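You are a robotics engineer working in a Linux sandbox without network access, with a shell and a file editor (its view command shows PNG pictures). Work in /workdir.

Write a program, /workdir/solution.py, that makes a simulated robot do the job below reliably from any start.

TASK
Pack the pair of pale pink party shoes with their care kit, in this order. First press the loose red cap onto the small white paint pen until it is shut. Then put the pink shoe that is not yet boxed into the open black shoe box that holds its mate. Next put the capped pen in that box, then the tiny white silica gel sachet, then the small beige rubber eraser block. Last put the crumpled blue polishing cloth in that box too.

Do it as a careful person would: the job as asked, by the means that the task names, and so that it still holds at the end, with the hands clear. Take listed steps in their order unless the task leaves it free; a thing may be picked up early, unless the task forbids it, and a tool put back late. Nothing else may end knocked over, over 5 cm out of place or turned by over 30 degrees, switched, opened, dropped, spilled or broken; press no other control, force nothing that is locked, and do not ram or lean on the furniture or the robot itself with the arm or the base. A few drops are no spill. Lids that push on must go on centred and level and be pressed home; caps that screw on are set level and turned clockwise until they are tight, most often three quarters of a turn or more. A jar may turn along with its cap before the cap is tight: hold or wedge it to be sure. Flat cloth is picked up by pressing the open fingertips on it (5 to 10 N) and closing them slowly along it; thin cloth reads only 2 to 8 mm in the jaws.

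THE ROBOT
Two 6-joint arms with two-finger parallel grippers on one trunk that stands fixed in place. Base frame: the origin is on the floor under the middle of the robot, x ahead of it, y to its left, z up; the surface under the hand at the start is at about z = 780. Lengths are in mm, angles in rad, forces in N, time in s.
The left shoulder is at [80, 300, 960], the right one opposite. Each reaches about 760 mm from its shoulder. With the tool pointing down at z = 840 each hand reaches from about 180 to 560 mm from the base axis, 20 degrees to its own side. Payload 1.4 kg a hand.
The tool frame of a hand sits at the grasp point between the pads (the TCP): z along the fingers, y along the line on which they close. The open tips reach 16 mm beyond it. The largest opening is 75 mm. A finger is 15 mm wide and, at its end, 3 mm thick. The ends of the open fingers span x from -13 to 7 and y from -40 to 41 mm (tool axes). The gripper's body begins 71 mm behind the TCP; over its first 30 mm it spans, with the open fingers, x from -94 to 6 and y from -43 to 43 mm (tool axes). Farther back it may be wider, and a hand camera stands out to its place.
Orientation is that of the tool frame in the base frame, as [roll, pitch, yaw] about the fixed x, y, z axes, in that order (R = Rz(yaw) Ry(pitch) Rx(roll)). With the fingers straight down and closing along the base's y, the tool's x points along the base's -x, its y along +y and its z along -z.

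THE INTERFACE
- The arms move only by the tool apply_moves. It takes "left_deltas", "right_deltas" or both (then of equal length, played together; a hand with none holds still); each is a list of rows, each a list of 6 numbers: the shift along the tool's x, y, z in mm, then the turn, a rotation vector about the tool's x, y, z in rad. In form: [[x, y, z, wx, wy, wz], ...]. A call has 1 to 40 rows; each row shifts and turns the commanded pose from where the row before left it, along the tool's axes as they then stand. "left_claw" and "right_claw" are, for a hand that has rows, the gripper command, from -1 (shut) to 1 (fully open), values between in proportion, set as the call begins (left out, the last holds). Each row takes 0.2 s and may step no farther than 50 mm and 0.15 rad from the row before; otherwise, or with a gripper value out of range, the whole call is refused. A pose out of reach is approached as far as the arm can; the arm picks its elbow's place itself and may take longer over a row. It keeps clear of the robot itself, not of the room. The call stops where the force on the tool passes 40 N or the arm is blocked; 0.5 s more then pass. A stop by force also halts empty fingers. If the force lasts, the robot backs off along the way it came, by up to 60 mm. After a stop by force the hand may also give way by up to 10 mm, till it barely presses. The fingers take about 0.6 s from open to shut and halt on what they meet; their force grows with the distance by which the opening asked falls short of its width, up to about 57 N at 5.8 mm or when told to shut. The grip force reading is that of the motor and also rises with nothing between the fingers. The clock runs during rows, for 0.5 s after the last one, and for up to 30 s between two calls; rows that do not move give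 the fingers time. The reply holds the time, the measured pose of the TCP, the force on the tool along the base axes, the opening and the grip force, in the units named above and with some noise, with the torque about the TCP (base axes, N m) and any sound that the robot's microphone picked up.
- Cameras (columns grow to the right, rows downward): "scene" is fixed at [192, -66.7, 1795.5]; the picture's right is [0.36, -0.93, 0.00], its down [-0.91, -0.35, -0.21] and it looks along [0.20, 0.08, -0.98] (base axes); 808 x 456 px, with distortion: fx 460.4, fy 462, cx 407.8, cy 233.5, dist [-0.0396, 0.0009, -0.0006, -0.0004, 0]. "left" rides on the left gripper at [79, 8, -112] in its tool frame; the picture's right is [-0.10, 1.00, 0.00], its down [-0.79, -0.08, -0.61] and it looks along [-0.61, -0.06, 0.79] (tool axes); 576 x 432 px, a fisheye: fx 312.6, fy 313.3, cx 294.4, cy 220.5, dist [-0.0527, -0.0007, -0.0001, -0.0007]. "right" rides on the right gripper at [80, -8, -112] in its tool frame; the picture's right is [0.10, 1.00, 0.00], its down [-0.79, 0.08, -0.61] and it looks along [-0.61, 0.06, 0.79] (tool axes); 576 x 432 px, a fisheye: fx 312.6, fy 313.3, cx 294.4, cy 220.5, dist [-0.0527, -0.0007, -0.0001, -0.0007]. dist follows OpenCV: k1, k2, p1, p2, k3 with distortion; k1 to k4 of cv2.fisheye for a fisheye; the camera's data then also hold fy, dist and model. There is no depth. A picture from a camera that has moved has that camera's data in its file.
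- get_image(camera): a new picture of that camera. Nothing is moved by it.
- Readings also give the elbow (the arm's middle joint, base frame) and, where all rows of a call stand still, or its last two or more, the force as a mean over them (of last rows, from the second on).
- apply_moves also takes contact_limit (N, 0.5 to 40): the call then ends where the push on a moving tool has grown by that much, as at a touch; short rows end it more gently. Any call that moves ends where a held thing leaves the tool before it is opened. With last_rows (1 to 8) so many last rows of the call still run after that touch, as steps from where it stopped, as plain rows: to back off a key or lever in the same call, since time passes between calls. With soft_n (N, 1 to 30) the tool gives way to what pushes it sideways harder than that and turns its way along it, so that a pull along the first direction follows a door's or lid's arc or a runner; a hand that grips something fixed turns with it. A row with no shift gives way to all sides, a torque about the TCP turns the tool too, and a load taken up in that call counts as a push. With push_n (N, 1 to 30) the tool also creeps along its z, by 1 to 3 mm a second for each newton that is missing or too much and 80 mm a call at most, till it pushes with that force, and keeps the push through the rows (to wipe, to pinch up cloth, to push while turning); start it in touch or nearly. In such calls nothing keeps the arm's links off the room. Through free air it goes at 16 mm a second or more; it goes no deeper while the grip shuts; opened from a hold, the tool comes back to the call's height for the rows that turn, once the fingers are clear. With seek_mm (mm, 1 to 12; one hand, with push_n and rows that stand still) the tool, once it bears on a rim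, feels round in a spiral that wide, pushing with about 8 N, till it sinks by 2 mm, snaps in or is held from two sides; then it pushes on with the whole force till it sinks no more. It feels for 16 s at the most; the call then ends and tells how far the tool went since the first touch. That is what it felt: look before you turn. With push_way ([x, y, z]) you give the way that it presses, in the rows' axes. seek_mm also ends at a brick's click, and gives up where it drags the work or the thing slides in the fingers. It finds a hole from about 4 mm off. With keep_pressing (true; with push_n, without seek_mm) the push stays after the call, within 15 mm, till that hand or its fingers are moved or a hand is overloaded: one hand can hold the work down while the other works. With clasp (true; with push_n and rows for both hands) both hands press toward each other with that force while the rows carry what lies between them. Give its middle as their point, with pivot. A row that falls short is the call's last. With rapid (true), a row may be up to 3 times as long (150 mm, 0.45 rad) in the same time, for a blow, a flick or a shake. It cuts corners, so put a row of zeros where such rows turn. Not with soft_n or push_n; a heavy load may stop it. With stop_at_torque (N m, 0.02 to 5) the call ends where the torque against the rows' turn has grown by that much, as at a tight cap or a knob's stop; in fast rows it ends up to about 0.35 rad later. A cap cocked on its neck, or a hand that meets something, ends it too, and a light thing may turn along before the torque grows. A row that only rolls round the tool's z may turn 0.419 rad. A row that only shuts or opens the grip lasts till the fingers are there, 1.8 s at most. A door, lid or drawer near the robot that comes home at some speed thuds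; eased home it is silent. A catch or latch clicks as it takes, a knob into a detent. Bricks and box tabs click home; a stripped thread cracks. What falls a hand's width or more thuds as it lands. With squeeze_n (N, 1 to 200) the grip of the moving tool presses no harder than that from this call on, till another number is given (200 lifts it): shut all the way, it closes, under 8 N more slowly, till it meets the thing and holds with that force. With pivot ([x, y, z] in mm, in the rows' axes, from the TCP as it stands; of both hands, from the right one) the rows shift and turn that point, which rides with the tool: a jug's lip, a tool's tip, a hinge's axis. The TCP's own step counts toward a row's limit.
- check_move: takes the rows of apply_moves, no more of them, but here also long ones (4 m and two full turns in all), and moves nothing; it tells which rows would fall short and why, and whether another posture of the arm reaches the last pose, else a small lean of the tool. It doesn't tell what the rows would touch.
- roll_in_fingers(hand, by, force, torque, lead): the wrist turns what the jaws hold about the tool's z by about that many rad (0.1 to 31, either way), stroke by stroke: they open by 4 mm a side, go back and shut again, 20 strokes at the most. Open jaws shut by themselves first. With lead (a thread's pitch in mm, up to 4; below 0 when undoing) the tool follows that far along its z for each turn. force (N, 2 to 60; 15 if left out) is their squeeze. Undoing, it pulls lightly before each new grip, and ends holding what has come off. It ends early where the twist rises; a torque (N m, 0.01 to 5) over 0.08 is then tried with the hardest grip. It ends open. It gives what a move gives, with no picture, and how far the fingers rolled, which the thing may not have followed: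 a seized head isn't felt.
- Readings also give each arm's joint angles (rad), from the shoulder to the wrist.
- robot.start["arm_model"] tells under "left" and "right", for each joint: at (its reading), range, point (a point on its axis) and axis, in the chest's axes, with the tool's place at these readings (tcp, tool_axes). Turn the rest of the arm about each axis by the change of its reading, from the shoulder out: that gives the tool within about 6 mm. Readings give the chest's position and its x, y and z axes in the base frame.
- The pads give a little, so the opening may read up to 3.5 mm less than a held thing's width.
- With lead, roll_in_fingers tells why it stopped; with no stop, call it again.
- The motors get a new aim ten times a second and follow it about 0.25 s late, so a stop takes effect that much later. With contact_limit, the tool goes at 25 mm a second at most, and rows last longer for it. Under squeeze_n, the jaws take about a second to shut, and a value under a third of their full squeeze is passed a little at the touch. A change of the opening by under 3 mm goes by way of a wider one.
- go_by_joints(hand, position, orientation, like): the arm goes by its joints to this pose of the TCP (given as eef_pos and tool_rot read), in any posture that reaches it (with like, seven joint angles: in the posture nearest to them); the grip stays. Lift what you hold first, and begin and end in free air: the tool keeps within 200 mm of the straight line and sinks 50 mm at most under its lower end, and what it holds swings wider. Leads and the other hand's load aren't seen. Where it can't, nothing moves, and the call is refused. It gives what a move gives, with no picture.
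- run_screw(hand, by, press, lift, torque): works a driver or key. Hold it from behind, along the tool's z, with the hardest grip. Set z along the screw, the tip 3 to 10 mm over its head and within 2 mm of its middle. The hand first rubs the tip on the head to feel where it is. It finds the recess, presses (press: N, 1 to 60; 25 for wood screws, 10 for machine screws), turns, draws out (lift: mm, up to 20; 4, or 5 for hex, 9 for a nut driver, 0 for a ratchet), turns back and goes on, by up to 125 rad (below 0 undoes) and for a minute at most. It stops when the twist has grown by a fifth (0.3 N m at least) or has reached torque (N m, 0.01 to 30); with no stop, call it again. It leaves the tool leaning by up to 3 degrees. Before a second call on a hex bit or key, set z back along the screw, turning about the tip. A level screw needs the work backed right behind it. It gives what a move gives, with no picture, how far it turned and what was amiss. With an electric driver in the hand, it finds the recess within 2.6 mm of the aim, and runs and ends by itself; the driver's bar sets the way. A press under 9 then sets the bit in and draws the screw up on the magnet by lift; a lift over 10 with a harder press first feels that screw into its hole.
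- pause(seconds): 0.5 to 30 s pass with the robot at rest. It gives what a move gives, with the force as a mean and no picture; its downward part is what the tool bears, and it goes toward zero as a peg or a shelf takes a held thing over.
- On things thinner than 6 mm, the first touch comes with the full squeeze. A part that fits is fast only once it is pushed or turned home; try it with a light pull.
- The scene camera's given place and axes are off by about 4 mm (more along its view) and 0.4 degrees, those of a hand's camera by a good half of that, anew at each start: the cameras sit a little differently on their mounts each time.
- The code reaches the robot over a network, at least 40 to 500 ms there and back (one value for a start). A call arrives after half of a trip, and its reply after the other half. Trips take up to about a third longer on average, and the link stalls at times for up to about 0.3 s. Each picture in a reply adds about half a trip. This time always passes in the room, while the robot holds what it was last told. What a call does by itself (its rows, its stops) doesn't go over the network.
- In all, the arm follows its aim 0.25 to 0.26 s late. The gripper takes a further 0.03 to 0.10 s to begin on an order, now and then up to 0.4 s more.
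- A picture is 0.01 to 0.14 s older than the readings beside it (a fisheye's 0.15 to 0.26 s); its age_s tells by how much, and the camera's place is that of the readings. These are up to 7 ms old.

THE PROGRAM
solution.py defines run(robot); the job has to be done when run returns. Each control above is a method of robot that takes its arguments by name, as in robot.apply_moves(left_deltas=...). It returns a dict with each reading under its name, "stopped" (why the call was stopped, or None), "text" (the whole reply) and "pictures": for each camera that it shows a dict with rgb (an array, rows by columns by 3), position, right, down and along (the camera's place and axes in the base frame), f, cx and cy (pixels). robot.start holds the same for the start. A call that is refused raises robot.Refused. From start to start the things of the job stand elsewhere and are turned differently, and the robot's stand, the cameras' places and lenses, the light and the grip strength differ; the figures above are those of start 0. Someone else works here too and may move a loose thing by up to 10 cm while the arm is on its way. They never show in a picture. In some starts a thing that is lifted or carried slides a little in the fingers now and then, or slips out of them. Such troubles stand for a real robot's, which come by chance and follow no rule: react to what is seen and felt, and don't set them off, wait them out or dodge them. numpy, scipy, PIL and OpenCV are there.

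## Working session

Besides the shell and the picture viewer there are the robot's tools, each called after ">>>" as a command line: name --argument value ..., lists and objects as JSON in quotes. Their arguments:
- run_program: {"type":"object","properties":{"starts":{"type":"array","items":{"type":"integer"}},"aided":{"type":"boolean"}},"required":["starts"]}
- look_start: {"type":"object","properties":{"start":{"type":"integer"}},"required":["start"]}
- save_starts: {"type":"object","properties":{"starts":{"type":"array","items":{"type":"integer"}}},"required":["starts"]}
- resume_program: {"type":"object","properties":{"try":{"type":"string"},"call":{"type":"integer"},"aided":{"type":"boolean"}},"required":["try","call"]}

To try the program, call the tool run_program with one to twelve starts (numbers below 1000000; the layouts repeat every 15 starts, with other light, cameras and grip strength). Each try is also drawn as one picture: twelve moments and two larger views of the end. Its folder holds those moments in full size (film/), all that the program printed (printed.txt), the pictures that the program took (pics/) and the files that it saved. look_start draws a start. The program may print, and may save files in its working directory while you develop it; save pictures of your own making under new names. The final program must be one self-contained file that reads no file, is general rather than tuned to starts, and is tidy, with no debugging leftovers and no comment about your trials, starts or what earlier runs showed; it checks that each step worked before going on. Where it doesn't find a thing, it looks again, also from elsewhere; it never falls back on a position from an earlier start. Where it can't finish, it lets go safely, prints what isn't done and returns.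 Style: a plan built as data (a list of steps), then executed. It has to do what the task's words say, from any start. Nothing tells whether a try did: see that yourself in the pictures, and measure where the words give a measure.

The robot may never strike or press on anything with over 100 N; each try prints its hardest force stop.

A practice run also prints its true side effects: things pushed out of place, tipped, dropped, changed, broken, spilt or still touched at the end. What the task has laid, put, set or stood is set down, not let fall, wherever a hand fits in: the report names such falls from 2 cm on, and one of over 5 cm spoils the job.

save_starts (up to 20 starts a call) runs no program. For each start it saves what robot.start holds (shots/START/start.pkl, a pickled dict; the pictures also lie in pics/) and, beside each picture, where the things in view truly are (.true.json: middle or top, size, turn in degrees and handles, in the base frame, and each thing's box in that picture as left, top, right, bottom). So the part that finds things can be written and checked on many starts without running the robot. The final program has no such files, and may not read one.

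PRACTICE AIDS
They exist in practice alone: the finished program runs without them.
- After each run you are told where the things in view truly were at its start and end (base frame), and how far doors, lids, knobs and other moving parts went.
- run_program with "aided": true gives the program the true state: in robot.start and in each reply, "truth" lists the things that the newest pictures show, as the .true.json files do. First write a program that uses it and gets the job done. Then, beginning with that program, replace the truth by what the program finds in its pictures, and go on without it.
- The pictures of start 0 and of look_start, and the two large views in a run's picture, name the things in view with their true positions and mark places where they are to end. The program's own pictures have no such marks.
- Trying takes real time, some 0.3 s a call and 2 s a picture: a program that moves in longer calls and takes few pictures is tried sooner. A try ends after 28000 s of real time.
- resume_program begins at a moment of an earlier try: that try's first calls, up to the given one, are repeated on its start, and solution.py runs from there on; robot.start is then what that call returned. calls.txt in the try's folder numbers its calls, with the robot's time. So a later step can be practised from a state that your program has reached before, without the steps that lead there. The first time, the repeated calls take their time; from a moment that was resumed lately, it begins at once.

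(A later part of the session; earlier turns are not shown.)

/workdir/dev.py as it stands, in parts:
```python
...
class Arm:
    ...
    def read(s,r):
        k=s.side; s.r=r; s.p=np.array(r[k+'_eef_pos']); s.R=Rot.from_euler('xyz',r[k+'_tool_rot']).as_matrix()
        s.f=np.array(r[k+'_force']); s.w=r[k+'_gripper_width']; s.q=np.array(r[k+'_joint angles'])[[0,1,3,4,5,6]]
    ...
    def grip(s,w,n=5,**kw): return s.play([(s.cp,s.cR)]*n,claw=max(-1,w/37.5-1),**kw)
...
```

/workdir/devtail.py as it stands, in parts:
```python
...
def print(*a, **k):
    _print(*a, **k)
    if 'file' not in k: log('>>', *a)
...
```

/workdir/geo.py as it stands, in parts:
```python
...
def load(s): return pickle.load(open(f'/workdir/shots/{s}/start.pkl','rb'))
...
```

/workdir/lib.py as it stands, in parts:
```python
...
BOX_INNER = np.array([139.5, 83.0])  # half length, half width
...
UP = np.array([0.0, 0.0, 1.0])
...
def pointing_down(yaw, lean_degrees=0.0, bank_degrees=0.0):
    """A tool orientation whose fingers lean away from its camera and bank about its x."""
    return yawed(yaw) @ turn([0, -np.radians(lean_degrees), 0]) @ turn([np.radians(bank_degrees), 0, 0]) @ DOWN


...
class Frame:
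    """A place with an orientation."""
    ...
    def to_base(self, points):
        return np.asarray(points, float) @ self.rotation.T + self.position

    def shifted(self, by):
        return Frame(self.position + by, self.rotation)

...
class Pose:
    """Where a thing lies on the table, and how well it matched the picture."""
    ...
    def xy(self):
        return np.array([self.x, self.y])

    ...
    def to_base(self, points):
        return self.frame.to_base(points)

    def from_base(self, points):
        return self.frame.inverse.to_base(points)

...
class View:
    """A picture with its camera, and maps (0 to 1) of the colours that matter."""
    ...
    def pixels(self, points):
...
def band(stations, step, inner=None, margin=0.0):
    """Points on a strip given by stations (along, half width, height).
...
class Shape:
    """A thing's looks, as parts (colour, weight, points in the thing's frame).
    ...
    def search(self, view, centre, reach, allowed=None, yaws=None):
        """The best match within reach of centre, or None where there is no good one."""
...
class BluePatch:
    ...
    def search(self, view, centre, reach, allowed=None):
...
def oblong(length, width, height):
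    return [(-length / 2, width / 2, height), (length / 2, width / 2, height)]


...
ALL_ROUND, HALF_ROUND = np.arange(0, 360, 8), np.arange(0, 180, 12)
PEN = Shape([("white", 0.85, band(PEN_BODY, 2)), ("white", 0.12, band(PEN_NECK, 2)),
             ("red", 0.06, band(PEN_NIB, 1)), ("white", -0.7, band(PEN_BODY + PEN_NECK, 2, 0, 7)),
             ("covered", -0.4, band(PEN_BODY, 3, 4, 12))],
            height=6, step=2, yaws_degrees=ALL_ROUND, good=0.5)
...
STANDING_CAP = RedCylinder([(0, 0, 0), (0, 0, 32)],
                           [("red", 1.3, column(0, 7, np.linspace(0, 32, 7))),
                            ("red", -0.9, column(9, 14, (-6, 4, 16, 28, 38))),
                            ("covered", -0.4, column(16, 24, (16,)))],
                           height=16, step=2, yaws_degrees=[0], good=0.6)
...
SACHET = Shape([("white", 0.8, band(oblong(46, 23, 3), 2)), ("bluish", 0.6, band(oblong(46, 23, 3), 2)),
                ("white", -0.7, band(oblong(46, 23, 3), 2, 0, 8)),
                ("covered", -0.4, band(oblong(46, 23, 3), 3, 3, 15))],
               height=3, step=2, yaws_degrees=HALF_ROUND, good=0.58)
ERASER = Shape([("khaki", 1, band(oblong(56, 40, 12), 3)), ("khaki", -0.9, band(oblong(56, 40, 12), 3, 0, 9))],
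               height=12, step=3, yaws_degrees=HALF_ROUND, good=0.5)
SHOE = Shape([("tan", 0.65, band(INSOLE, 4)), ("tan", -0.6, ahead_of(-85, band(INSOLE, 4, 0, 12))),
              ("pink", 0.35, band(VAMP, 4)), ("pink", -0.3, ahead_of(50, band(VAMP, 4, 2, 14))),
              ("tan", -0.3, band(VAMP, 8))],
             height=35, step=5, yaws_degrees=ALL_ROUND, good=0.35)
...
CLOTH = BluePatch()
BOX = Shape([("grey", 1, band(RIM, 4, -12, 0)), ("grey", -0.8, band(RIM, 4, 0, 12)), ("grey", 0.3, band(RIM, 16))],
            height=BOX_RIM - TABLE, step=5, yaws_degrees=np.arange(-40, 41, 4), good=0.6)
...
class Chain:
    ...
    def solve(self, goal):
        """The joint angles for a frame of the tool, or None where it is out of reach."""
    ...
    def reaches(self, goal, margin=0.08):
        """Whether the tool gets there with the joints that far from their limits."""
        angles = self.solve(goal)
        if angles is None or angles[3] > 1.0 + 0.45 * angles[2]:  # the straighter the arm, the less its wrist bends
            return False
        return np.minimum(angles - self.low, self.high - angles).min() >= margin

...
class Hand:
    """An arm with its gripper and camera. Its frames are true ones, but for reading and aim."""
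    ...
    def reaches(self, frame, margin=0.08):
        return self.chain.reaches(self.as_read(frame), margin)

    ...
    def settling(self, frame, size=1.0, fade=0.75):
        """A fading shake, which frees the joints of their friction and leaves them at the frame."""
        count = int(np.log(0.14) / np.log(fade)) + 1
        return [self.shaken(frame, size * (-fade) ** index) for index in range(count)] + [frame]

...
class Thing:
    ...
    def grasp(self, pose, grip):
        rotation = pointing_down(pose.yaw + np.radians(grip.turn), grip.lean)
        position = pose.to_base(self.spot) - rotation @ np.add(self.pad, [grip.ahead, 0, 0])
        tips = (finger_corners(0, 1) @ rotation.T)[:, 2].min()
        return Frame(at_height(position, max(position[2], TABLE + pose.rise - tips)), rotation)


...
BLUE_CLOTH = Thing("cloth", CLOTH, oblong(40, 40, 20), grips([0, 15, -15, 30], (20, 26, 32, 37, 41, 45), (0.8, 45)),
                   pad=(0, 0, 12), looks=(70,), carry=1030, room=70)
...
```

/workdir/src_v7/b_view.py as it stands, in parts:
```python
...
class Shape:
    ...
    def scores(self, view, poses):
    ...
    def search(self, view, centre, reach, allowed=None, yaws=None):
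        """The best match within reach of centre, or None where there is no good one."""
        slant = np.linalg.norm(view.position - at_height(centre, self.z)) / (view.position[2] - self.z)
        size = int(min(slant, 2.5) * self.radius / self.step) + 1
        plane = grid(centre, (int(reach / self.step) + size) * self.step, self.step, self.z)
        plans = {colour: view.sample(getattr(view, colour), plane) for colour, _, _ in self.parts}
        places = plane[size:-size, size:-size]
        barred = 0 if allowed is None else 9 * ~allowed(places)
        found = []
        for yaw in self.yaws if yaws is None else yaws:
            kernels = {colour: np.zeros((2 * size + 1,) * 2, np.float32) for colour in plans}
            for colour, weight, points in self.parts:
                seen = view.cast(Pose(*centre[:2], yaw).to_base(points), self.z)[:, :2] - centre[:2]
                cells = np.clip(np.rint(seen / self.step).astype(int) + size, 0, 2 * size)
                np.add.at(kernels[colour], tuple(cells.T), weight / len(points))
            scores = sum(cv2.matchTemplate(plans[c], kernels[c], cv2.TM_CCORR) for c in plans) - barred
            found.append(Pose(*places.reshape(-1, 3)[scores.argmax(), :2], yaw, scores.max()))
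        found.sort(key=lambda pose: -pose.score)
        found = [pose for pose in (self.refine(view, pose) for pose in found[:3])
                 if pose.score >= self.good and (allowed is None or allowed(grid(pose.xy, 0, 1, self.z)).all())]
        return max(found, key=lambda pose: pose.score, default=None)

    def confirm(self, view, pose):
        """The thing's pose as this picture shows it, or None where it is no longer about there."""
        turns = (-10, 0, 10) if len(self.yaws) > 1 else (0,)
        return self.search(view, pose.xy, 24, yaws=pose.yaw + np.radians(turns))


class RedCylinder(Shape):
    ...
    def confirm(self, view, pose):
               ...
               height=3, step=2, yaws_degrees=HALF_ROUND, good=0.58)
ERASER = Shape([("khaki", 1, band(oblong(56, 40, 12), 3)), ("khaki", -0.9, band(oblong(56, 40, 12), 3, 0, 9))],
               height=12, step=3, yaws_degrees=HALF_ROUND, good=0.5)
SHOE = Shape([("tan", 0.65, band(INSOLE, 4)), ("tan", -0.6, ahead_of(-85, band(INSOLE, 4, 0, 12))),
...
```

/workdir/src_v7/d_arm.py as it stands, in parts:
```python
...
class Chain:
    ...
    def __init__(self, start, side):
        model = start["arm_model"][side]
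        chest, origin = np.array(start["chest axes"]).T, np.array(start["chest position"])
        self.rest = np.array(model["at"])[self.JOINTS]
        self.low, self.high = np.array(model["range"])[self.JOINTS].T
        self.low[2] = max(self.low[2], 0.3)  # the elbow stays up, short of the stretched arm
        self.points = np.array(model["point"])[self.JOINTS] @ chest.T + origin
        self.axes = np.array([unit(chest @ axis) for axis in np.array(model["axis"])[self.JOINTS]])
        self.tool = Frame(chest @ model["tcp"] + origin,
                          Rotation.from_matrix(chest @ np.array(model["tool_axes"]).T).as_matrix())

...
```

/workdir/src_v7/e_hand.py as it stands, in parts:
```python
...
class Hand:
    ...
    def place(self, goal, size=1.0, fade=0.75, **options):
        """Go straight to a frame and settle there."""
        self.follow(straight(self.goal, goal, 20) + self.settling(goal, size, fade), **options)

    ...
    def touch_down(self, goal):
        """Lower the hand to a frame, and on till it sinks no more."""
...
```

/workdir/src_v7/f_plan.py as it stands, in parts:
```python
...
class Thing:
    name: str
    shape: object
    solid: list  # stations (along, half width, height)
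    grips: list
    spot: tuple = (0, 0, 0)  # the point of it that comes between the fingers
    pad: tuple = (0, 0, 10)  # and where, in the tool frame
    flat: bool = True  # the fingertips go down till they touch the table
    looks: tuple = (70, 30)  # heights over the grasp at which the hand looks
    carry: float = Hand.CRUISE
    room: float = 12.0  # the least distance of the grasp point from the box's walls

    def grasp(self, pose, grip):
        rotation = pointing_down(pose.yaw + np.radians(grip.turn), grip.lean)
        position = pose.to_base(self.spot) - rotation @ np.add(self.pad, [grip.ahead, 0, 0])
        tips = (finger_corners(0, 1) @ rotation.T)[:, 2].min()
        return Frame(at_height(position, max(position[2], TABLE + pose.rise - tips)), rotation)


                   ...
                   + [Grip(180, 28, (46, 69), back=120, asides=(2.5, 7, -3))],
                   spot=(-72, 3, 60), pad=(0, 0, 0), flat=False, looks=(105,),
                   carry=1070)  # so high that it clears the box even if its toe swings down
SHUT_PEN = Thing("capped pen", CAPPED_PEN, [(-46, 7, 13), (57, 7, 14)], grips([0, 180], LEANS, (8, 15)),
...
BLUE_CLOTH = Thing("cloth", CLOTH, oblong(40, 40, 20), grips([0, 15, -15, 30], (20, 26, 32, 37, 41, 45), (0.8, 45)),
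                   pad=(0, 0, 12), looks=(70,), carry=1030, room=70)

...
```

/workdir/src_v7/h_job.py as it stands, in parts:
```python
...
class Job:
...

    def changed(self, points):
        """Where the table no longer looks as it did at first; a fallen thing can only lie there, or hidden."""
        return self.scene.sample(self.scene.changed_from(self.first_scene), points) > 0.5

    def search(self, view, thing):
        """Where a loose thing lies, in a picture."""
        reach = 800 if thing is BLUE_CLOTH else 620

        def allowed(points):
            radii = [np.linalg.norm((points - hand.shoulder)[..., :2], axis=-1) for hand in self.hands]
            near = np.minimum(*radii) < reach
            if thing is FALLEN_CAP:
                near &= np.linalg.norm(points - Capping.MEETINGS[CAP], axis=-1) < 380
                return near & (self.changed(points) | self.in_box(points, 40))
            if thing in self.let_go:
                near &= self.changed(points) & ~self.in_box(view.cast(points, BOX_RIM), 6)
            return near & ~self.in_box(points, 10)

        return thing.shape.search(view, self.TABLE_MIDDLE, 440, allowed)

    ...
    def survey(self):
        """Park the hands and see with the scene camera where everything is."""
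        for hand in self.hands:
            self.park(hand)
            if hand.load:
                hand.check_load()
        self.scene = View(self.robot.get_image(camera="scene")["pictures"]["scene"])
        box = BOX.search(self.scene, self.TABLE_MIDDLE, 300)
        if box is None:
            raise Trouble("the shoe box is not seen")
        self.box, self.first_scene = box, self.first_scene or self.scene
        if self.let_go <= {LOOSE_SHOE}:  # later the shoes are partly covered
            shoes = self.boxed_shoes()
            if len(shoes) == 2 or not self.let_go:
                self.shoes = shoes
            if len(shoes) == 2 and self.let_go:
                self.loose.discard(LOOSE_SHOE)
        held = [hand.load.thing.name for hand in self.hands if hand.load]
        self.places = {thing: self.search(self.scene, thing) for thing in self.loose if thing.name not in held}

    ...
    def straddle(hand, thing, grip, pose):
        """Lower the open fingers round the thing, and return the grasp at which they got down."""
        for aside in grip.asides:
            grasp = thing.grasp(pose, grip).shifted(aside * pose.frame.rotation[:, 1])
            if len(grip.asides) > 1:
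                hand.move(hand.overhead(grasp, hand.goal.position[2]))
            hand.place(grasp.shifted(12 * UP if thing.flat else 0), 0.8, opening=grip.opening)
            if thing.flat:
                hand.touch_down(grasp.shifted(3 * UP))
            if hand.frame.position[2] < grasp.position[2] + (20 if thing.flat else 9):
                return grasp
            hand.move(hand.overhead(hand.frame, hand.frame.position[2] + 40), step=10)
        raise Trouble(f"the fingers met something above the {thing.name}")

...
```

View /tmp/v.png

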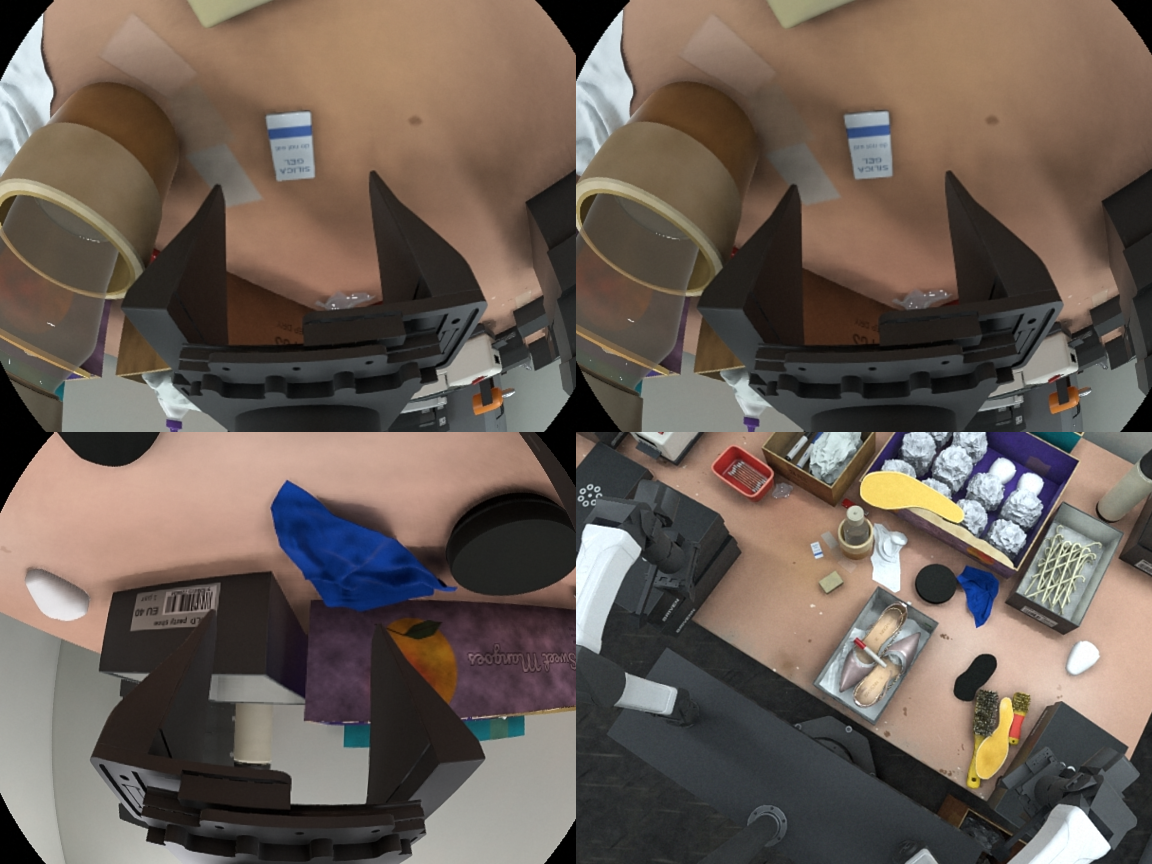

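```bash
cd /workdir; cat > solution.py <<'EOF'
def run(robot):
    print(robot.start["text"][:1500])
EOF
```

```text
(no output)
```

>>> resume_program --try "048_start3009" --call 114

```text
start 3009: the program ran to its end; ended at 250 s after 0 calls; force stops 1, the hardest at 40 N; side effects: none; picture: runs/049_start3009/film.png
truly, at the start (base frame, mm): paint pen middle [345.0, 188.0, 786.0], turned -88.0 degrees; right party shoe middle [344.0, -153.0, 834.0], turned 88.0 degrees; open shoe box top [411.0, -7.0, 783.0], turned -92.0 degrees; silica gel sachet middle [585.0, 283.0, 781.0], turned -39.0 degrees; crepe eraser middle [525.0, 199.0, 788.0], turned -23.0 degrees; polishing cloth middle [700.0, -157.0, 788.0], its own corners [[702.0, -78.0, 803.0], [617.0, -189.0, 781.0], [664.0, -202.0, 791.0], [763.0, -151.0, 799.0]], 94% lying open; shoe brush middle [372.0, -328.0, 796.0], turned 20.0 degrees; worn insole middle [398.0, -363.0, 790.0], its own corners [[316.0, -345.0, 793.0], [298.0, -389.0, 790.0], [489.0, -353.0, 791.0], [494.0, -335.0, 786.0]], 100% lying open; pink right shoe ankle chain middle [388.0, -185.0, 827.0], turned to 0.0 degrees (shut -70.0, open 70.0); short end of the ankle strap middle [445.0, -168.0, 866.0]; suede brush middle [464.0, -386.0, 790.0], turned 16.0 degrees; foam half insole middle [503.0, -246.0, 784.0], its own corners [[454.0, -213.0, 784.0], [434.0, -250.0, 784.0], [555.0, -281.0, 784.0], [569.0, -243.0, 784.0]], 100% lying open; ankle strap middle [412.0, -133.0, 841.0]; pen cap middle [310.0, 171.0, 796.0], turned -90.0 degrees; hollow toe form middle [291.0, -151.0, 801.0], turned 88.0 degrees; shoe box lid middle [382.0, -514.0, 850.0], turned -95.0 degrees
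truly, at the end (base frame, mm): paint pen middle [411.0, 5.0, 814.0], turned 12.0 degrees; right party shoe middle [415.0, 11.0, 843.0], turned 86.0 degrees; open shoe box top [411.0, -7.0, 783.0], turned -92.0 degrees; silica gel sachet middle [585.0, 283.0, 781.0], turned -39.0 degrees; crepe eraser middle [525.0, 199.0, 788.0], turned -23.0 degrees; polishing cloth middle [700.0, -157.0, 788.0], its own corners [[702.0, -78.0, 803.0], [617.0, -189.0, 781.0], [664.0, -202.0, 791.0], [763.0, -151.0, 799.0]], 94% lying open; packing tape middle [653.0, 200.0, 801.0], turned -90.0 degrees; masking tape middle [653.0, 199.0, 840.0], turned -90.0 degrees; screw-cap cleaner bottle middle [653.0, 197.0, 863.0], turned -90.0 degrees; gas lighter middle [742.0, 258.0, 785.0], turned -93.0 degrees; bottle cap middle [653.0, 197.0, 936.0], turned -90.0 degrees; cleaning rag middle [666.0, 109.0, 785.0], its own corners [[733.0, 191.0, 783.0], [749.0, 109.0, 781.0], [602.0, 34.0, 781.0], [592.0, 112.0, 781.0]], 96% lying open; shoe box lid middle [382.0, -514.0, 850.0], turned -95.0 degrees; worn insole middle [398.0, -363.0, 790.0], its own corners [[316.0, -345.0, 793.0], [298.0, -389.0, 790.0], [489.0, -353.0, 791.0], [494.0, -335.0, 786.0]], 100% lying open; wrapping wad middle [823.0, 372.0, 841.0], turned -92.0 degrees; shoe brush middle [372.0, -328.0, 796.0], turned 20.0 degrees
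truly, parts that move: pink right shoe ankle chain turns from -70 (shut) to 70 (open) degrees: 0 at the start, -70 to 7.1 on the way, 7.1 at the end; pink left shoe ankle chain turns from -70 (shut) to 70 (open) degrees: 0 at the start, -0.7 to 0.2 on the way, -0.6 at the end; lighter button slides from 0 (shut) to 4 (open) mm: -0 at the start, -0 to -0 on the way, -0 at the end
t: 250.2
left_eef_pos: [587.9, 284.7, 802.8]
left_tool_rot: [-3.1, 0.248, -2.232]
left_force: [2.4, 0.2, 0.3]
left_moment: [0.0, 0.01, -0.03]
left_gripper_width: 50.5
left_gripper_force: 0.0
left_joint angles: [0.017, 1.133, 0.0, 0.777, 1.049, 1.742, 0.908]
left_elbow: [319.0, 294.9, 1072.0]
right_eef_pos: [276.9, -392.6, 1010.9]
right_tool_rot: [3.124, 0.063, 2.688]
right_force: [-0.2, -0.1, -0.2]
right_moment: [-0.03, 0.03, 0.05]
right_gripper_width: 66.7
right_gripper_force: 0.0
right_joint angles: [-0.421, -0.023, 0.0, 1.717, 1.384, 1.555, 0.033]
right_elbow: [73.0, -305.9, 1224.2]
left joints allow a turn about the tool's z of: [2.967, -1.047]
chest position: [-0.1, -0.1, 959.9]
chest axes: [[1.0, 0.0, 0.0], [0.0, 1.0, 0.0], [0.0, 0.0, 1.0]]
stops so far: 1, the hardest at 40 N
stopped in row 3 (left hand): the force on the tool passed its limit at 40 N (the readings are from after the stop); the commanded pose is now the measured one
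```

```bash
cd /workdir; cp sol_048.py solution.py
```

```text
(no output)
```

```bash
cd /workdir; cat > /tmp/shk.py <<'EOF'
import pickle, numpy as np, sys
exec(open('/workdir/lib.py').read())
np.set_printoptions(precision=1,suppress=True,linewidth=200)
class R: pass
r=R(); r.start=pickle.load(open('/workdir/shots/0/start.pkl','rb'))
for side,p,yaw,lean in (('left',(585,283,808),51,14),('left',(345,138,808),0,0),('left',(480,160,808),0,14),('right',(700,-215,875),0,41),('right',(700,-215,808),0,41),('right',(650,-215,808),0,32)):
    h=Hand(r,side,dict(r.start)); f=Frame(np.array(p,float),pointing_down(np.radians(yaw),lean))
    print(side,p,np.degrees(h.chain.solve(f)),[ (g.position-f.position) for g in h.settling(f,0.8)[:3]])
EOF
python3 /tmp/shk.py; grep -h "stopped in" runs/*/printed.txt | cut -c1-90 | sort | uniq -c; grep -l "stopped in" runs/*/printed.txt
```

```text
left (585, 283, 808) [  1.6  67.2  38.5  65.6 101.1  51.8] [array([-8.8, -3.2, -9.8]), array([6.4, 2.6, 7.6]), array([-4.9, -1.8, -5.6])]
left (345, 138, 808) [ 26.2  30.9 106.1  43.   90.   26.2] [array([-10.2,   3.4,  -5.6]), array([ 7.6, -2.3,  4.5]), array([-5.8,  1.9, -3.2])]
left (480, 160, 808) [18.3 42.3 85.6 38.8 94.4 17.8] [array([-10.6,   0.5,  -8.6]), array([ 7.8, -0.2,  6.7]), array([-5.9,  0.2, -4.9])]
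      1   STOP stopped in row 14 (left hand): the force on the tool changed by as much as was aske
      1   STOP stopped in row 15 (left hand): the force on the tool changed by as much as was aske
      1   STOP stopped in row 2 (left hand): the force on the tool changed by as much as was asked
      1 press the cap onto the pen: a move was stopped: stopped in row 7 (right hand): the held th
      2 put the cloth into the box: a move was stopped: stopped in row 6 (right hand): the force o
      1 put the cloth into the box: a move was stopped: stopped in row 9 (right hand): the force o
      1 put the sachet into the box: a move was stopped: stopped in row 3 (left hand): the force o
      1 put the shoe into the box: a move was stopped: stopped in row 11 (right hand): the held th
      1 stopped in row 14 (left hand): the force on the tool changed by as much as was asked; the 
      1 stopped in row 3 (left hand): the force on the tool passed its limit at 40 N (the readings
runs/003_start1/printed.txt
runs/006_start1/printed.txt
runs/020_start16/printed.txt
runs/021_start27/printed.txt
runs/021_start32/printed.txt
runs/029_start49/printed.txt
runs/048_start3002/printed.txt
runs/048_start3009/printed.txt
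runs/049_start3009/printed.txtAttributeError: 'NoneType' object has no attribute 'degrees'

The above exception was the direct cause of the following exception:

Traceback (most recent call last):
  File "/tmp/shk.py", line 8, in <module>
    print(side,p,np.degrees(h.chain.solve(f)),[ (g.position-f.position) for g in h.settling(f,0.8)[:3]])
                 ~~~~~~~~~~^^^^^^^^^^^^^^^^^^
TypeError: loop of ufunc does not support argument 0 of type NoneType which has no callable degrees method
```

```bash
cd /workdir; for r in 021_start27 021_start32; do grep -n -B6 -A3 "!! apply_moves stopped" runs/$r/log.txt | grep -v "  T " | cut -c1-200 | sed 's/  */ /g'; done; cat > /tmp/shk2.py <<'EOF'
import pickle, numpy as np, sys, json
from PIL import Image
exec(open('/workdir/lib.py').read())
np.set_printoptions(precision=2,suppress=True,linewidth=200)
class R: pass
for n in (0,1,2):
    r=R(); r.start=pickle.load(open('/workdir/shots/%d/start.pkl'%n,'rb'))
    h=Hand(r,'right',dict(r.start)); v=View(r.start['pictures']['scene'])
    p=CLOTH.search(v,np.array([500.,0]),440); print(n,p)
    for g in BLUE_CLOTH.grips:
        if g.play==24 and g.turn in (0,15):
            f=BLUE_CLOTH.grasp(p,g); q=[h.chain.solve(f.shifted(z*UP)) for z in (0,70)]
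            if q[0] is not None: print('  ',g.turn,g.lean,q[0][2:4],q[1] if q[1] is None else q[1][2:4],[h.reaches(f.shifted(z*UP)) for z in (0,70)])
EOF
python3 /tmp/shk2.py
```

```text
24- 15 36.8 place r [293. 142.8 818.1] lag [0.1 2.7 5.1] [ 0.4 -0.3 0.1] w 41.0
25- 16 40.9 set_fingers r [294.4 142.3 817.8] lag [1.5 2.2 4.8] [ 0.5 -0.3 0. ] w 10.8
26- 17 42.2 set_fingers r [294.6 142.2 817.7] lag [1.7 2.1 4.7] [ 0.5 -0.2 -0.1] w 10.4
28- 18 44.1 move r [292.4 138.1 838.5] lag [-0.5 -2. -9.5] [-0.8 0.4 -0.1] w 10.4
30: 19 46.4 !! apply_moves stopped in row 7 (right hand): the held thing left the tool; the commanded pose is now the measured one ['heard: thud', 'stopped in row 7 (right hand): the held thing l
31- 19 46.4 >> press the cap onto the pen: a move was stopped: stopped in row 7 (right hand): the held thing left the tool; the commanded pose is now the measured one
32- 20 48.1 set_fingers l [ 283.6 400.3 1008. ] lag [ 3.6 0.3 -2. ] [ 0.2 0.4 -0.2] w 75.0
33- 21 50.0 set_fingers r [309.8 111.3 960.1] lag [-1.5 1. 0.3] [0. 0. 0.2] w 12.0
236- 141 310.3 travel l [ 281.3 399.3 1010.4] lag [ 1.3 -0.7 0.4] [ 0.1 0. -0.6] w 49.1
237- 142 310.3 survey (460 -60 -2d s0.97) ['(13 39 0d s0.00)', '(-1 -41 -2d s0.00)'] {'capped pen': None, 'sachet': None, 'eraser': None, 'cloth': '(696 -239 0d s1.00)'}
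238- 142 310.3 >> Done: put the eraser into the box
239- 142 310.3 choose_grip cloth right Grip(turn=-15, lean=37, width=(0.8, 45), cost=4.25, back=0.0, play=24)
240- 143 317.0 travel r [ 687. -237. 864.3] lag [-2. 0.1 -2.1] [-0.1 0.1 0.1] w 74.9
241- 144 319.4 place r [ 688.7 -237.2 867. ] lag [-0.3 -0.1 0.6] [-0.1 -0.1 0. ] w 74.9
242: 146 321.1 !! apply_moves stopped in row 6 (right hand): the force on the tool passed its limit at 40 N (the readings are from after the stop); the commanded pose is now the measured one ['stop
243- 146 321.1 >> put the cloth into the box: a move was stopped: stopped in row 6 (right hand): the force on the tool passed its limit at 40 N (the readings are from after the stop); the commanded po
244- 147 322.4 set_fingers l [ 281.3 399. 1010. ] lag [ 1.3 -1. 0. ] [-0.1 0. -0.6] w 61.2
245- 148 323.8 set_fingers r [ 688.3 -237.2 807.4] lag [-0.3 -0.4 0.3] [0.1 0. 0. ] w 74.5
0 Pose(x=np.float64(660.0), y=np.float64(-167.0), yaw=0, score=1, rise=0.0)
   0 32 [0.67 0.69] None [np.True_, False]
   0 37 [0.95 0.45] [0.79 0.67] [np.True_, np.True_]
   0 41 [1.12 0.28] [1.   0.49] [np.True_, np.True_]
   0 45 [1.25 0.13] [1.15 0.33] [np.True_, np.True_]
   15 32 [0.71 0.66] [0.33 0.99] [np.True_, np.False_]
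   15 37 [0.98 0.42] [0.83 0.64] [np.True_, np.True_]
   15 41 [1.14 0.25] [1.03 0.46] [np.True_, np.True_]
   15 45 [1.27 0.1 ] [1.18 0.3 ] [np.True_, np.True_]
1 Pose(x=np.float64(660.0), y=np.float64(-227.0), yaw=0, score=1, rise=0.0)
   0 32 [0.85 0.6 ] [0.63 0.85] [np.True_, np.True_]
   0 37 [1.08 0.38] [0.94 0.59] [np.True_, np.True_]
   0 41 [1.22 0.22] [1.11 0.42] [np.True_, np.True_]
   0 45 [1.34 0.07] [1.26 0.27] [np.True_, np.True_]
   15 32 [0.84 0.6 ] [0.62 0.85] [np.True_, np.True_]
   15 37 [1.07 0.38] [0.94 0.59] [np.True_, np.True_]
   15 41 [1.22 0.22] [1.11 0.43] [np.True_, np.True_]
   15 45 [1.34 0.07] [1.25 0.27] [np.True_, np.True_]
2 Pose(x=np.float64(702.0), y=np.float64(-230.0), yaw=0, score=1, rise=0.0)
   0 37 [0.47 0.68] None [np.True_, False]
   0 41 [0.8  0.43] [0.6  0.67] [np.True_, np.True_]
   0 45 [0.99 0.24] [0.87 0.45] [np.True_, np.True_]
   15 37 [0.45 0.69] None [np.True_, False]
   15 41 [0.79 0.44] [0.58 0.68] [np.True_, np.True_]
   15 45 [0.98 0.25] [0.86 0.46] [np.True_, np.True_]
```

```bash
cd /workdir; python3 - <<'EOF'
p='src/h_job.py'; s=open(p).read()
s=s.replace("""    def changed(self, points):""","""    def radii(self, points):
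        \"\"\"How far the points lie from each shoulder, seen from above.\"\"\"
        return [np.linalg.norm((points - hand.shoulder)[..., :2], axis=-1) for hand in self.hands]

    def changed(self, points):""")
s=s.replace("""            radii = [np.linalg.norm((points - hand.shoulder)[..., :2], axis=-1) for hand in self.hands]
            near = np.minimum(*radii) < reach
""","""            near = np.minimum(*self.radii(points)) < reach
""")
s=s.replace("""BOX.search(self.scene, self.TABLE_MIDDLE, 300)""","""BOX.search(self.scene, self.TABLE_MIDDLE, 300, lambda points: np.maximum(*self.radii(points)) < 680)""")
s=s.replace("""            hand.place(grasp.shifted(12 * UP if thing.flat else 0), 0.8, opening=grip.opening)
            if thing.flat:
                hand.touch_down(grasp.shifted(3 * UP))
""","""            if thing.flat:
                hand.place(grasp.shifted(13 * UP), -0.8, opening=grip.opening)
                hand.touch_down(grasp.shifted(3 * UP))
            else:
                hand.place(grasp, 0.8, opening=grip.opening)
""")
open(p,'w').write(s)
p='src/d_arm.py'; s=open(p).read()
s=s.replace("max(self.low[2], 0.3)","max(self.low[2], 0.45)")
open(p,'w').write(s)
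p='src/e_hand.py'; s=open(p).read()
s=s.replace('''"""Go straight to a frame and settle there."""''','''"""Go straight to a frame and settle there; with a size below zero, the shake begins upward."""''')
open(p,'w').write(s)
EOF
./build.sh; diff sol_048.py lib.py; cat > /tmp/bx.py <<'EOF'
import sys, json, glob, pickle
sys.path.insert(0,'/workdir')
from lib import *
from PIL import Image
def pic(path):
    d=json.load(open(path[:-4]+'.json')); d['rgb']=np.array(Image.open(path).convert('RGB')); return d
sh=[np.array([80,300.]),np.array([80,-300.])]
rad=lambda P: np.maximum(*[np.linalg.norm(P[...,:2]-s,axis=-1) for s in sh])
seen=set(); out=[]
for d in sorted(glob.glob('runs/*/pics'),reverse=True):
    st=d.split('start')[1].split('/')[0]; fs=sorted(glob.glob(d+'/*_scene.png'))
    if st in seen or len(fs)<2: continue
    seen.add(st)
    v=View(pic(fs[-1])); b=BOX.search(v,np.array([500.,0]),300,lambda P: rad(P)<680)
    g=BOX.good; BOX.good=-1
    o=BOX.search(v,np.array([500.,0]),300,lambda P: (rad(P)<680)&(np.linalg.norm(P[...,:2]-b.xy,axis=-1)>130)); BOX.good=g
    out.append((round(b.score,2),o and round(o.score,2),st,b.xy.round().tolist()))
print(len(out)); print(sorted(out,key=lambda r:r[0])[:5]); print(sorted(out,key=lambda r:-(r[1] or 0))[:5]); print([r for r in out if not (385<r[3][0]<480 and -75<r[3][1]<10)])
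EOF
OMP_NUM_THREADS=1 timeout 500 python3 /tmp/bx.py
```

```text
605c605
<         self.low[2] = max(self.low[2], 0.3)  # the elbow stays up, short of the stretched arm
---
>         self.low[2] = max(self.low[2], 0.45)  # the elbow stays up, short of the stretched arm
782c782
<         """Go straight to a frame and settle there."""
---
>         """Go straight to a frame and settle there; with a size below zero, the shake begins upward."""
1232a1233,1236
>     def radii(self, points):
>         """How far the points lie from each shoulder, seen from above."""
>         return [np.linalg.norm((points - hand.shoulder)[..., :2], axis=-1) for hand in self.hands]
> 
1242,1243c1246
<             radii = [np.linalg.norm((points - hand.shoulder)[..., :2], axis=-1) for hand in self.hands]
<             near = np.minimum(*radii) < reach
---
>             near = np.minimum(*self.radii(points)) < reach
1269c1272
<         box = BOX.search(self.scene, self.TABLE_MIDDLE, 300)
---
>         box = BOX.search(self.scene, self.TABLE_MIDDLE, 300, lambda points: np.maximum(*self.radii(points)) < 680)
1352d1354
<             hand.place(grasp.shifted(12 * UP if thing.flat else 0), 0.8, opening=grip.opening)
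1353a1356
>                 hand.place(grasp.shifted(13 * UP), -0.8, opening=grip.opening)
1354a1358,1359
>             else:
>                 hand.place(grasp, 0.8, opening=grip.opening)
80
[(0.8, 0.45, '49', [405.0, -52.0]), (0.82, 0.4, '14', [408.0, -61.0]), (0.83, 0.41, '3004', [404.0, -57.0]), (0.83, None, '34', [410.0, -61.0]), (0.83, 0.45, '2', [471.0, -49.0])]
[(1.14, 0.61, '1', [405.0, -57.0]), (0.98, 0.56, '50', [414.0, -1.0]), (0.91, 0.55, '3011', [416.0, -57.0]), (1.0, 0.55, '0', [407.0, 2.0]), (0.98, 0.54, '27', [410.0, -60.0])]
[(0.87, 0.49, '54', [381.0, 50.0]), (0.9, 0.43, '21', [430.0, -121.0]), (0.98, 0.51, '16', [399.0, -76.0])]
```

```bash
cd /workdir; cat > /tmp/px.py <<'EOF'
import sys, json, glob, pickle
sys.path.insert(0,'/workdir')
from lib import *
from PIL import Image
def pic(path):
    d=json.load(open(path[:-4]+'.json')); d['rgb']=np.array(Image.open(path).convert('RGB')); return d
sh=[np.array([80,300.]),np.array([80,-300.])]
R=lambda P: [np.linalg.norm(P[...,:2]-s,axis=-1) for s in sh]
seen=set(); out={}
for d in sorted(glob.glob('runs/*/pics'),reverse=True):
    st=d.split('start')[1].split('/')[0]; fs=glob.glob(d+'/008_scene.png')
    if st in seen or not fs: continue
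    seen.add(st)
    if len(seen)%2!=int(sys.argv[1]): continue
    v=View(pic(fs[0])); b=BOX.search(v,np.array([500.,0]),300,lambda P: np.maximum(*R(P))<680)
    ok=lambda P: (np.minimum(*R(P))<620)&~(abs(b.from_base(P)[...,:2])<BOX_INNER+10).all(-1)
    for n,s in dict(pen=PEN,cap=STANDING_CAP,shoe=SHOE,sachet=SACHET,eraser=ERASER).items():
        g=s.good; s.good=-1
        p=s.search(v,np.array([500.,0]),440,ok)
        o=s.search(v,np.array([500.,0]),440,lambda P: ok(P)&(np.linalg.norm(P[...,:2]-p.xy,axis=-1)>(100 if n=='shoe' else 60))); s.good=g
        out.setdefault(n,[]).append((round(p.score,2),round(o.score,2) if o else 0,st,p.xy.round().tolist(),o and o.xy.round().tolist()))
pickle.dump(out,open('/tmp/px%s.pkl'%sys.argv[1],'wb'))
EOF
export OMP_NUM_THREADS=1 OPENBLAS_NUM_THREADS=1; (timeout 560 python3 /tmp/px.py 0 &); timeout 560 python3 /tmp/px.py 1; sleep 12; python3 - <<'EOF'
import pickle
a,b=[pickle.load(open('/tmp/px%d.pkl'%i,'rb')) for i in (0,1)]
for n in a:
    r=a[n]+b[n]; print(n,len(r)); print('  low',sorted(r)[:3]); print('  tight',sorted(r,key=lambda x:x[0]-x[1])[:3])
EOF
```

```text
pen 42
  low [(0.68, 0.42, '49', [339.0, 138.0], [589.0, 33.0]), (0.7, 0.39, '30', [349.0, 189.0], [542.0, 91.0]), (0.71, 0.39, '16', [350.0, 141.0], [513.0, 37.0])]
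  tight [(0.68, 0.42, '49', [339.0, 138.0], [589.0, 33.0]), (0.72, 0.42, '42', [347.0, 138.0], [598.0, 29.0]), (0.78, 0.48, '46', [337.0, 144.0], [417.0, -149.0])]
cap 42
  low [(0.4, 0.62, '48', [468.0, -432.0], [311.0, 121.0]), (0.75, 0.44, '26', [314.0, 124.0], [468.0, -435.0]), (0.84, 0.44, '38', [318.0, 115.0], [476.0, -443.0])]
  tight [(0.4, 0.62, '48', [468.0, -432.0], [311.0, 121.0]), (0.75, 0.44, '26', [314.0, 124.0], [468.0, -435.0]), (0.9, 0.52, '3005', [300.0, 174.0], [458.0, -388.0])]
shoe 42
  low [(0.49, 0.42, '44', [358.0, -223.0], [659.0, 104.0]), (0.58, 0.41, '47', [409.0, -219.0], [656.0, 91.0]), (0.59, 0.43, '12', [367.0, -219.0], [644.0, 84.0])]
  tight [(0.49, 0.42, '44', [358.0, -223.0], [659.0, 104.0]), (0.61, 0.48, '3010', [412.0, -220.0], [661.0, 98.0]), (0.6, 0.47, '55', [412.0, -218.0], [661.0, 104.0])]
sachet 42
  low [(0.73, 0.32, '12', [473.0, 291.0], [363.0, 142.0]), (0.73, 0.34, '57', [476.0, 290.0], [629.0, 220.0]), (0.76, 0.35, '3005', [560.0, 328.0], [616.0, 271.0])]
  tight [(0.8, 0.55, '33', [574.0, 176.0], [631.0, 216.0]), (0.81, 0.53, '52', [381.0, 184.0], [624.0, 220.0]), (0.82, 0.53, '15', [550.0, 245.0], [636.0, 274.0])]
eraser 42
  low [(0.76, 0.27, '49', [480.0, 168.0], [452.0, -342.0]), (0.76, 0.49, '57', [518.0, 121.0], [455.0, -348.0]), (0.77, 0.28, '3005', [436.0, 193.0], [479.0, -353.0])]
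  tight [(0.81, 0.68, '44', [438.0, 104.0], [306.0, -214.0]), (0.77, 0.64, '31', [474.0, 170.0], [474.0, -388.0]), (0.78, 0.6, '8', [491.0, 134.0], [472.0, -405.0])]
```

```bash
cd /workdir; cat > /tmp/px2.py <<'EOF'
import sys, json, glob, pickle
sys.path.insert(0,'/workdir')
from lib import *
from PIL import Image
def pic(path):
    d=json.load(open(path[:-4]+'.json')); d['rgb']=np.array(Image.open(path).convert('RGB')); return d
sh=[np.array([80,300.]),np.array([80,-300.])]
R=lambda P: [np.linalg.norm(P[...,:2]-s,axis=-1) for s in sh]
seen=set(); out={}
E2=Shape(ERASER.parts+[("covered",-0.3,band(oblong(56,40,12),3,8,20))],height=12, step=3, yaws_degrees=HALF_ROUND, good=0.5)
for d in sorted(glob.glob('runs/*/pics'),reverse=True):
    st=d.split('start')[1].split('/')[0]; fs=sorted(glob.glob(d+'/0[0-1][0-9]_scene.png'))
    if st in seen or len(fs)<2 or 'resum' in d: continue
    seen.add(st)
    if len(seen)%2!=int(sys.argv[1]): continue
    v=View(pic(fs[1])); b=BOX.search(v,np.array([500.,0]),300,lambda P: np.maximum(*R(P))<680)
    for n,(s,reach) in dict(shoe=(SHOE,540),eraser=(ERASER,620),eraser2=(E2,620)).items():
        ok=lambda P: (np.minimum(*R(P))<reach)&~(abs(b.from_base(P)[...,:2])<BOX_INNER+10).all(-1)
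        g=s.good; s.good=-1
        p=s.search(v,np.array([500.,0]),440,ok)
        o=s.search(v,np.array([500.,0]),440,lambda P: ok(P)&(np.linalg.norm(P[...,:2]-p.xy,axis=-1)>(100 if n=='shoe' else 60))); s.good=g
        out.setdefault(n,[]).append((round(p.score,2),round(o.score,2) if o else 0,st,p.xy.round().tolist(),o and o.xy.round().tolist()))
pickle.dump(out,open('/tmp/px%s.pkl'%sys.argv[1],'wb'))
EOF
export OMP_NUM_THREADS=1 OPENBLAS_NUM_THREADS=1; (timeout 560 python3 /tmp/px2.py 0 &); timeout 560 python3 /tmp/px2.py 1; sleep 12; python3 - <<'EOF'
import pickle
a,b=[pickle.load(open('/tmp/px%d.pkl'%i,'rb')) for i in (0,1)]
for n in a:
    r=a[n]+b[n]; print(n,len(r)); print('  low',sorted(r)[:3]); print('  tight',sorted(r,key=lambda x:x[0]-x[1])[:4])
EOF
```

```text
shoe 80
  low [(0.47, 0.28, '1519', [381.0, -227.0], [494.0, -273.0]), (0.49, 0.32, '44', [358.0, -223.0], [519.0, 268.0]), (0.57, 0.32, '4', [372.0, -218.0], [256.0, -208.0])]
  tight [(0.49, 0.32, '44', [358.0, -223.0], [519.0, 268.0]), (0.47, 0.28, '1519', [381.0, -227.0], [494.0, -273.0]), (0.59, 0.37, '12', [367.0, -219.0], [451.0, -283.0]), (0.59, 0.36, '3001', [364.0, -221.0], [448.0, -288.0])]
eraser 80
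  low [(0.73, 0.57, '5', [449.0, 179.0], [471.0, -360.0]), (0.75, 0.68, '1519', [490.0, 162.0], [352.0, -227.0]), (0.76, 0.27, '49', [480.0, 168.0], [452.0, -342.0])]
  tight [(0.75, 0.68, '1519', [490.0, 162.0], [352.0, -227.0]), (0.81, 0.68, '44', [438.0, 104.0], [306.0, -214.0]), (0.77, 0.64, '31', [474.0, 170.0], [474.0, -388.0]), (0.78, 0.62, '3003', [519.0, 108.0], [463.0, -398.0])]
eraser2 80
  low [(0.73, 0.35, '5', [449.0, 179.0], [469.0, -359.0]), (0.74, 0.54, '1519', [490.0, 162.0], [352.0, -227.0]), (0.76, 0.12, '49', [479.0, 168.0], [450.0, -343.0])]
  tight [(0.74, 0.54, '1519', [490.0, 162.0], [352.0, -227.0]), (0.81, 0.56, '44', [438.0, 104.0], [305.0, -215.0]), (0.81, 0.47, '47', [550.0, 142.0], [368.0, -216.0]), (0.77, 0.4, '31', [474.0, 170.0], [474.0, -388.0])]
```

```bash
cd /workdir; python3 - <<'EOF'
p='src/b_view.py'; s=open(p).read()
s=s.replace("""            found.append(Pose(*places.reshape(-1, 3)[scores.argmax(), :2], yaw, scores.max()))
""","""            for _ in range(2):  # the best place, and the best away from that
                _, score, _, (col, row) = cv2.minMaxLoc(scores)
                found.append(Pose(*places[row, col, :2], yaw, score))
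                cv2.circle(scores, (col, row), size, -9, -1)
""")
s=s.replace("""("khaki", -0.9, band(oblong(56, 40, 12), 3, 0, 9))],
               height=12, step=3, yaws_degrees=HALF_ROUND, good=0.5)""","""("khaki", -0.9, band(oblong(56, 40, 12), 3, 0, 9)),
                ("covered", -0.3, band(oblong(56, 40, 12), 3, 8, 20))],
               height=12, step=3, yaws_degrees=HALF_ROUND, good=0.45)""")
open(p,'w').write(s)
p='src/f_plan.py'; s=open(p).read()
s=s.replace("""    room: float = 12.0  # the least distance of the grasp point from the box's walls
""","""    room: float = 12.0  # the least distance of the grasp point from the box's walls
    reach: float = 620.0  # how far from a shoulder it is looked for
""")
s=s.replace("""looks=(105,),
                   carry=1070)""","""looks=(105,), reach=540,
                   carry=1070)""")
s=s.replace("carry=1030, room=70)","carry=1030, room=70, reach=800)")
open(p,'w').write(s)
p='src/h_job.py'; s=open(p).read()
s=s.replace("""        reach = 800 if thing is BLUE_CLOTH else 620

""","").replace("np.minimum(*self.radii(points)) < reach","np.minimum(*self.radii(points)) < thing.reach")
open(p,'w').write(s)
EOF
./build.sh; sed -n '/    def search(self, view, thing)/,/TABLE_MIDDLE, 440/p' lib.py
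cat > /tmp/px3.py <<'EOF'
import sys, json, glob, pickle, importlib.util
sys.path.insert(0,'/workdir')
import lib, sol_048 as old
import numpy as np
from PIL import Image
def pic(path):
    d=json.load(open(path[:-4]+'.json')); d['rgb']=np.array(Image.open(path).convert('RGB')); return d
v=lib.View(pic(glob.glob('runs/*_start48/pics/008_scene.png')[0])); print(lib.STANDING_CAP.search(v,np.array([500.,0]),440))
# eraser from the hand camera, old against new
E={0:(508,179),1:(462,158),2:(559,140),3:(521,106),4:(487,166),5:(447,190),6:(378,83),7:(478,100),8:(490,133),9:(525,199),10:(547,154),11:(397,86)}
for k,xy in E.items():
    r=[]
    for f in sorted(glob.glob('runs/048_start%d/pics/*_left.png'%(3000+k))):
        p=pic(f); P=np.array(p['position'])
        hit=P+np.array(p['along'])*(P[2]-790)/-p['along'][2] if p['along'][2]<-0.2 else None
        if hit is None or P[2]>1000 or np.linalg.norm(hit[:2]-xy)>75: continue
        vo=old.View(p); a=old.ERASER.search(vo,np.array(xy,float),24)
        if a is None: continue
        b=lib.ERASER.confirm(lib.View(p),lib.Pose(a.x,a.y,a.yaw)); r.append('%.2f>%s'%(a.score,b and '%.2f d%.1f'%(b.score,np.hypot(a.x-b.x,a.y-b.y))))
    print(k,r)
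EOF
python3 /tmp/px3.py
```

```text
    def search(self, view, thing):
        """Where a loose thing lies, in a picture."""
        def allowed(points):
            near = np.minimum(*self.radii(points)) < thing.reach
            if thing is FALLEN_CAP:
                near &= np.linalg.norm(points - Capping.MEETINGS[CAP], axis=-1) < 380
                return near & (self.changed(points) | self.in_box(points, 40))
            if thing in self.let_go:
                near &= self.changed(points) & ~self.in_box(view.cast(points, BOX_RIM), 6)
            return near & ~self.in_box(points, 10)

        return thing.shape.search(view, self.TABLE_MIDDLE, 440, allowed)
None
0 ['0.88>0.86 d0.0', '0.87>0.87 d0.0']
1 ['0.90>0.90 d0.0', '0.87>0.86 d0.4', '0.92>0.92 d0.0']
2 ['0.78>0.76 d10.5', '0.88>0.87 d3.0']
3 ['0.83>0.83 d0.0']
4 ['0.86>0.83 d0.0', '0.91>0.91 d0.4']
5 ['0.92>0.92 d0.0', '0.90>0.87 d0.4', '0.89>0.89 d0.4', '0.87>0.84 d0.5', '0.95>0.95 d0.0']
6 ['0.67>0.60 d0.0']
7 ['0.86>0.83 d1.2', '0.82>0.77 d0.4']
8 ['0.84>0.82 d0.5', '0.76>0.72 d0.0', '0.87>0.85 d0.0', '0.85>0.80 d0.4', '0.88>0.87 d0.0']
9 ['0.78>0.74 d0.0', '0.84>0.83 d0.4']
10 ['0.84>0.84 d0.0']
11 ['0.64>0.57 d0.0', '0.78>0.72 d0.0', '0.66>0.55 d0.8', '0.89>0.76 d0.4']
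```

```bash
cd /workdir; cat > /tmp/px4.py <<'EOF'
import sys, json, glob
sys.path.insert(0,'/workdir')
import lib, sol_048 as old, cv2
import numpy as np
from PIL import Image
def pic(path):
    d=json.load(open(path[:-4]+'.json')); d['rgb']=np.array(Image.open(path).convert('RGB')); return d
sh=[np.array([80,300.]),np.array([80,-300.])]
R=lambda P: [np.linalg.norm(P[...,:2]-s,axis=-1) for s in sh]
v=lib.View(pic(glob.glob('runs/*_start48/pics/008_scene.png')[0])); print(lib.STANDING_CAP.search(v,np.array([500.,0]),440,lambda P:np.minimum(*R(P))<620))
ims=[]
for f in ('163','165'):
    p=pic('runs/048_start3002/pics/%s_left.png'%f); vo=old.View(p); a=old.ERASER.search(vo,np.array([559,140.]),40); b=lib.ERASER.confirm(lib.View(p),lib.Pose(a.x,a.y,a.yaw)); print(a,b)
    im=p['rgb'].copy()
    for q,c in ((a,(0,255,0)),(b,(255,0,0))): cv2.polylines(im,[vo.pixels(q.to_base([[28,20,12],[28,-20,12],[-28,-20,12],[-28,20,12]])).astype(np.int32)],True,c)
    ims.append(im[40:300,100:480])
Image.fromarray(np.hstack(ims)).save('/tmp/v.png')
EOF
python3 /tmp/px4.py
```

```text
None
Pose(x=np.float64(574.375), y=np.float64(132.5), yaw=np.float64(3.1386476120650117), score=0.8631550669670105, rise=0.0) Pose(x=np.float64(574.375), y=np.float64(132.5), yaw=np.float64(3.1386476120650117), score=0.8629383444786072, rise=0.0)
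Pose(x=np.float64(577.0), y=np.float64(131.75), yaw=np.float64(-0.009201691929014544), score=0.8792916536331177, rise=0.0) Pose(x=np.float64(574.0), y=np.float64(132.125), yaw=np.float64(-0.028034265464707886), score=0.8669317364692688, rise=0.0)
```

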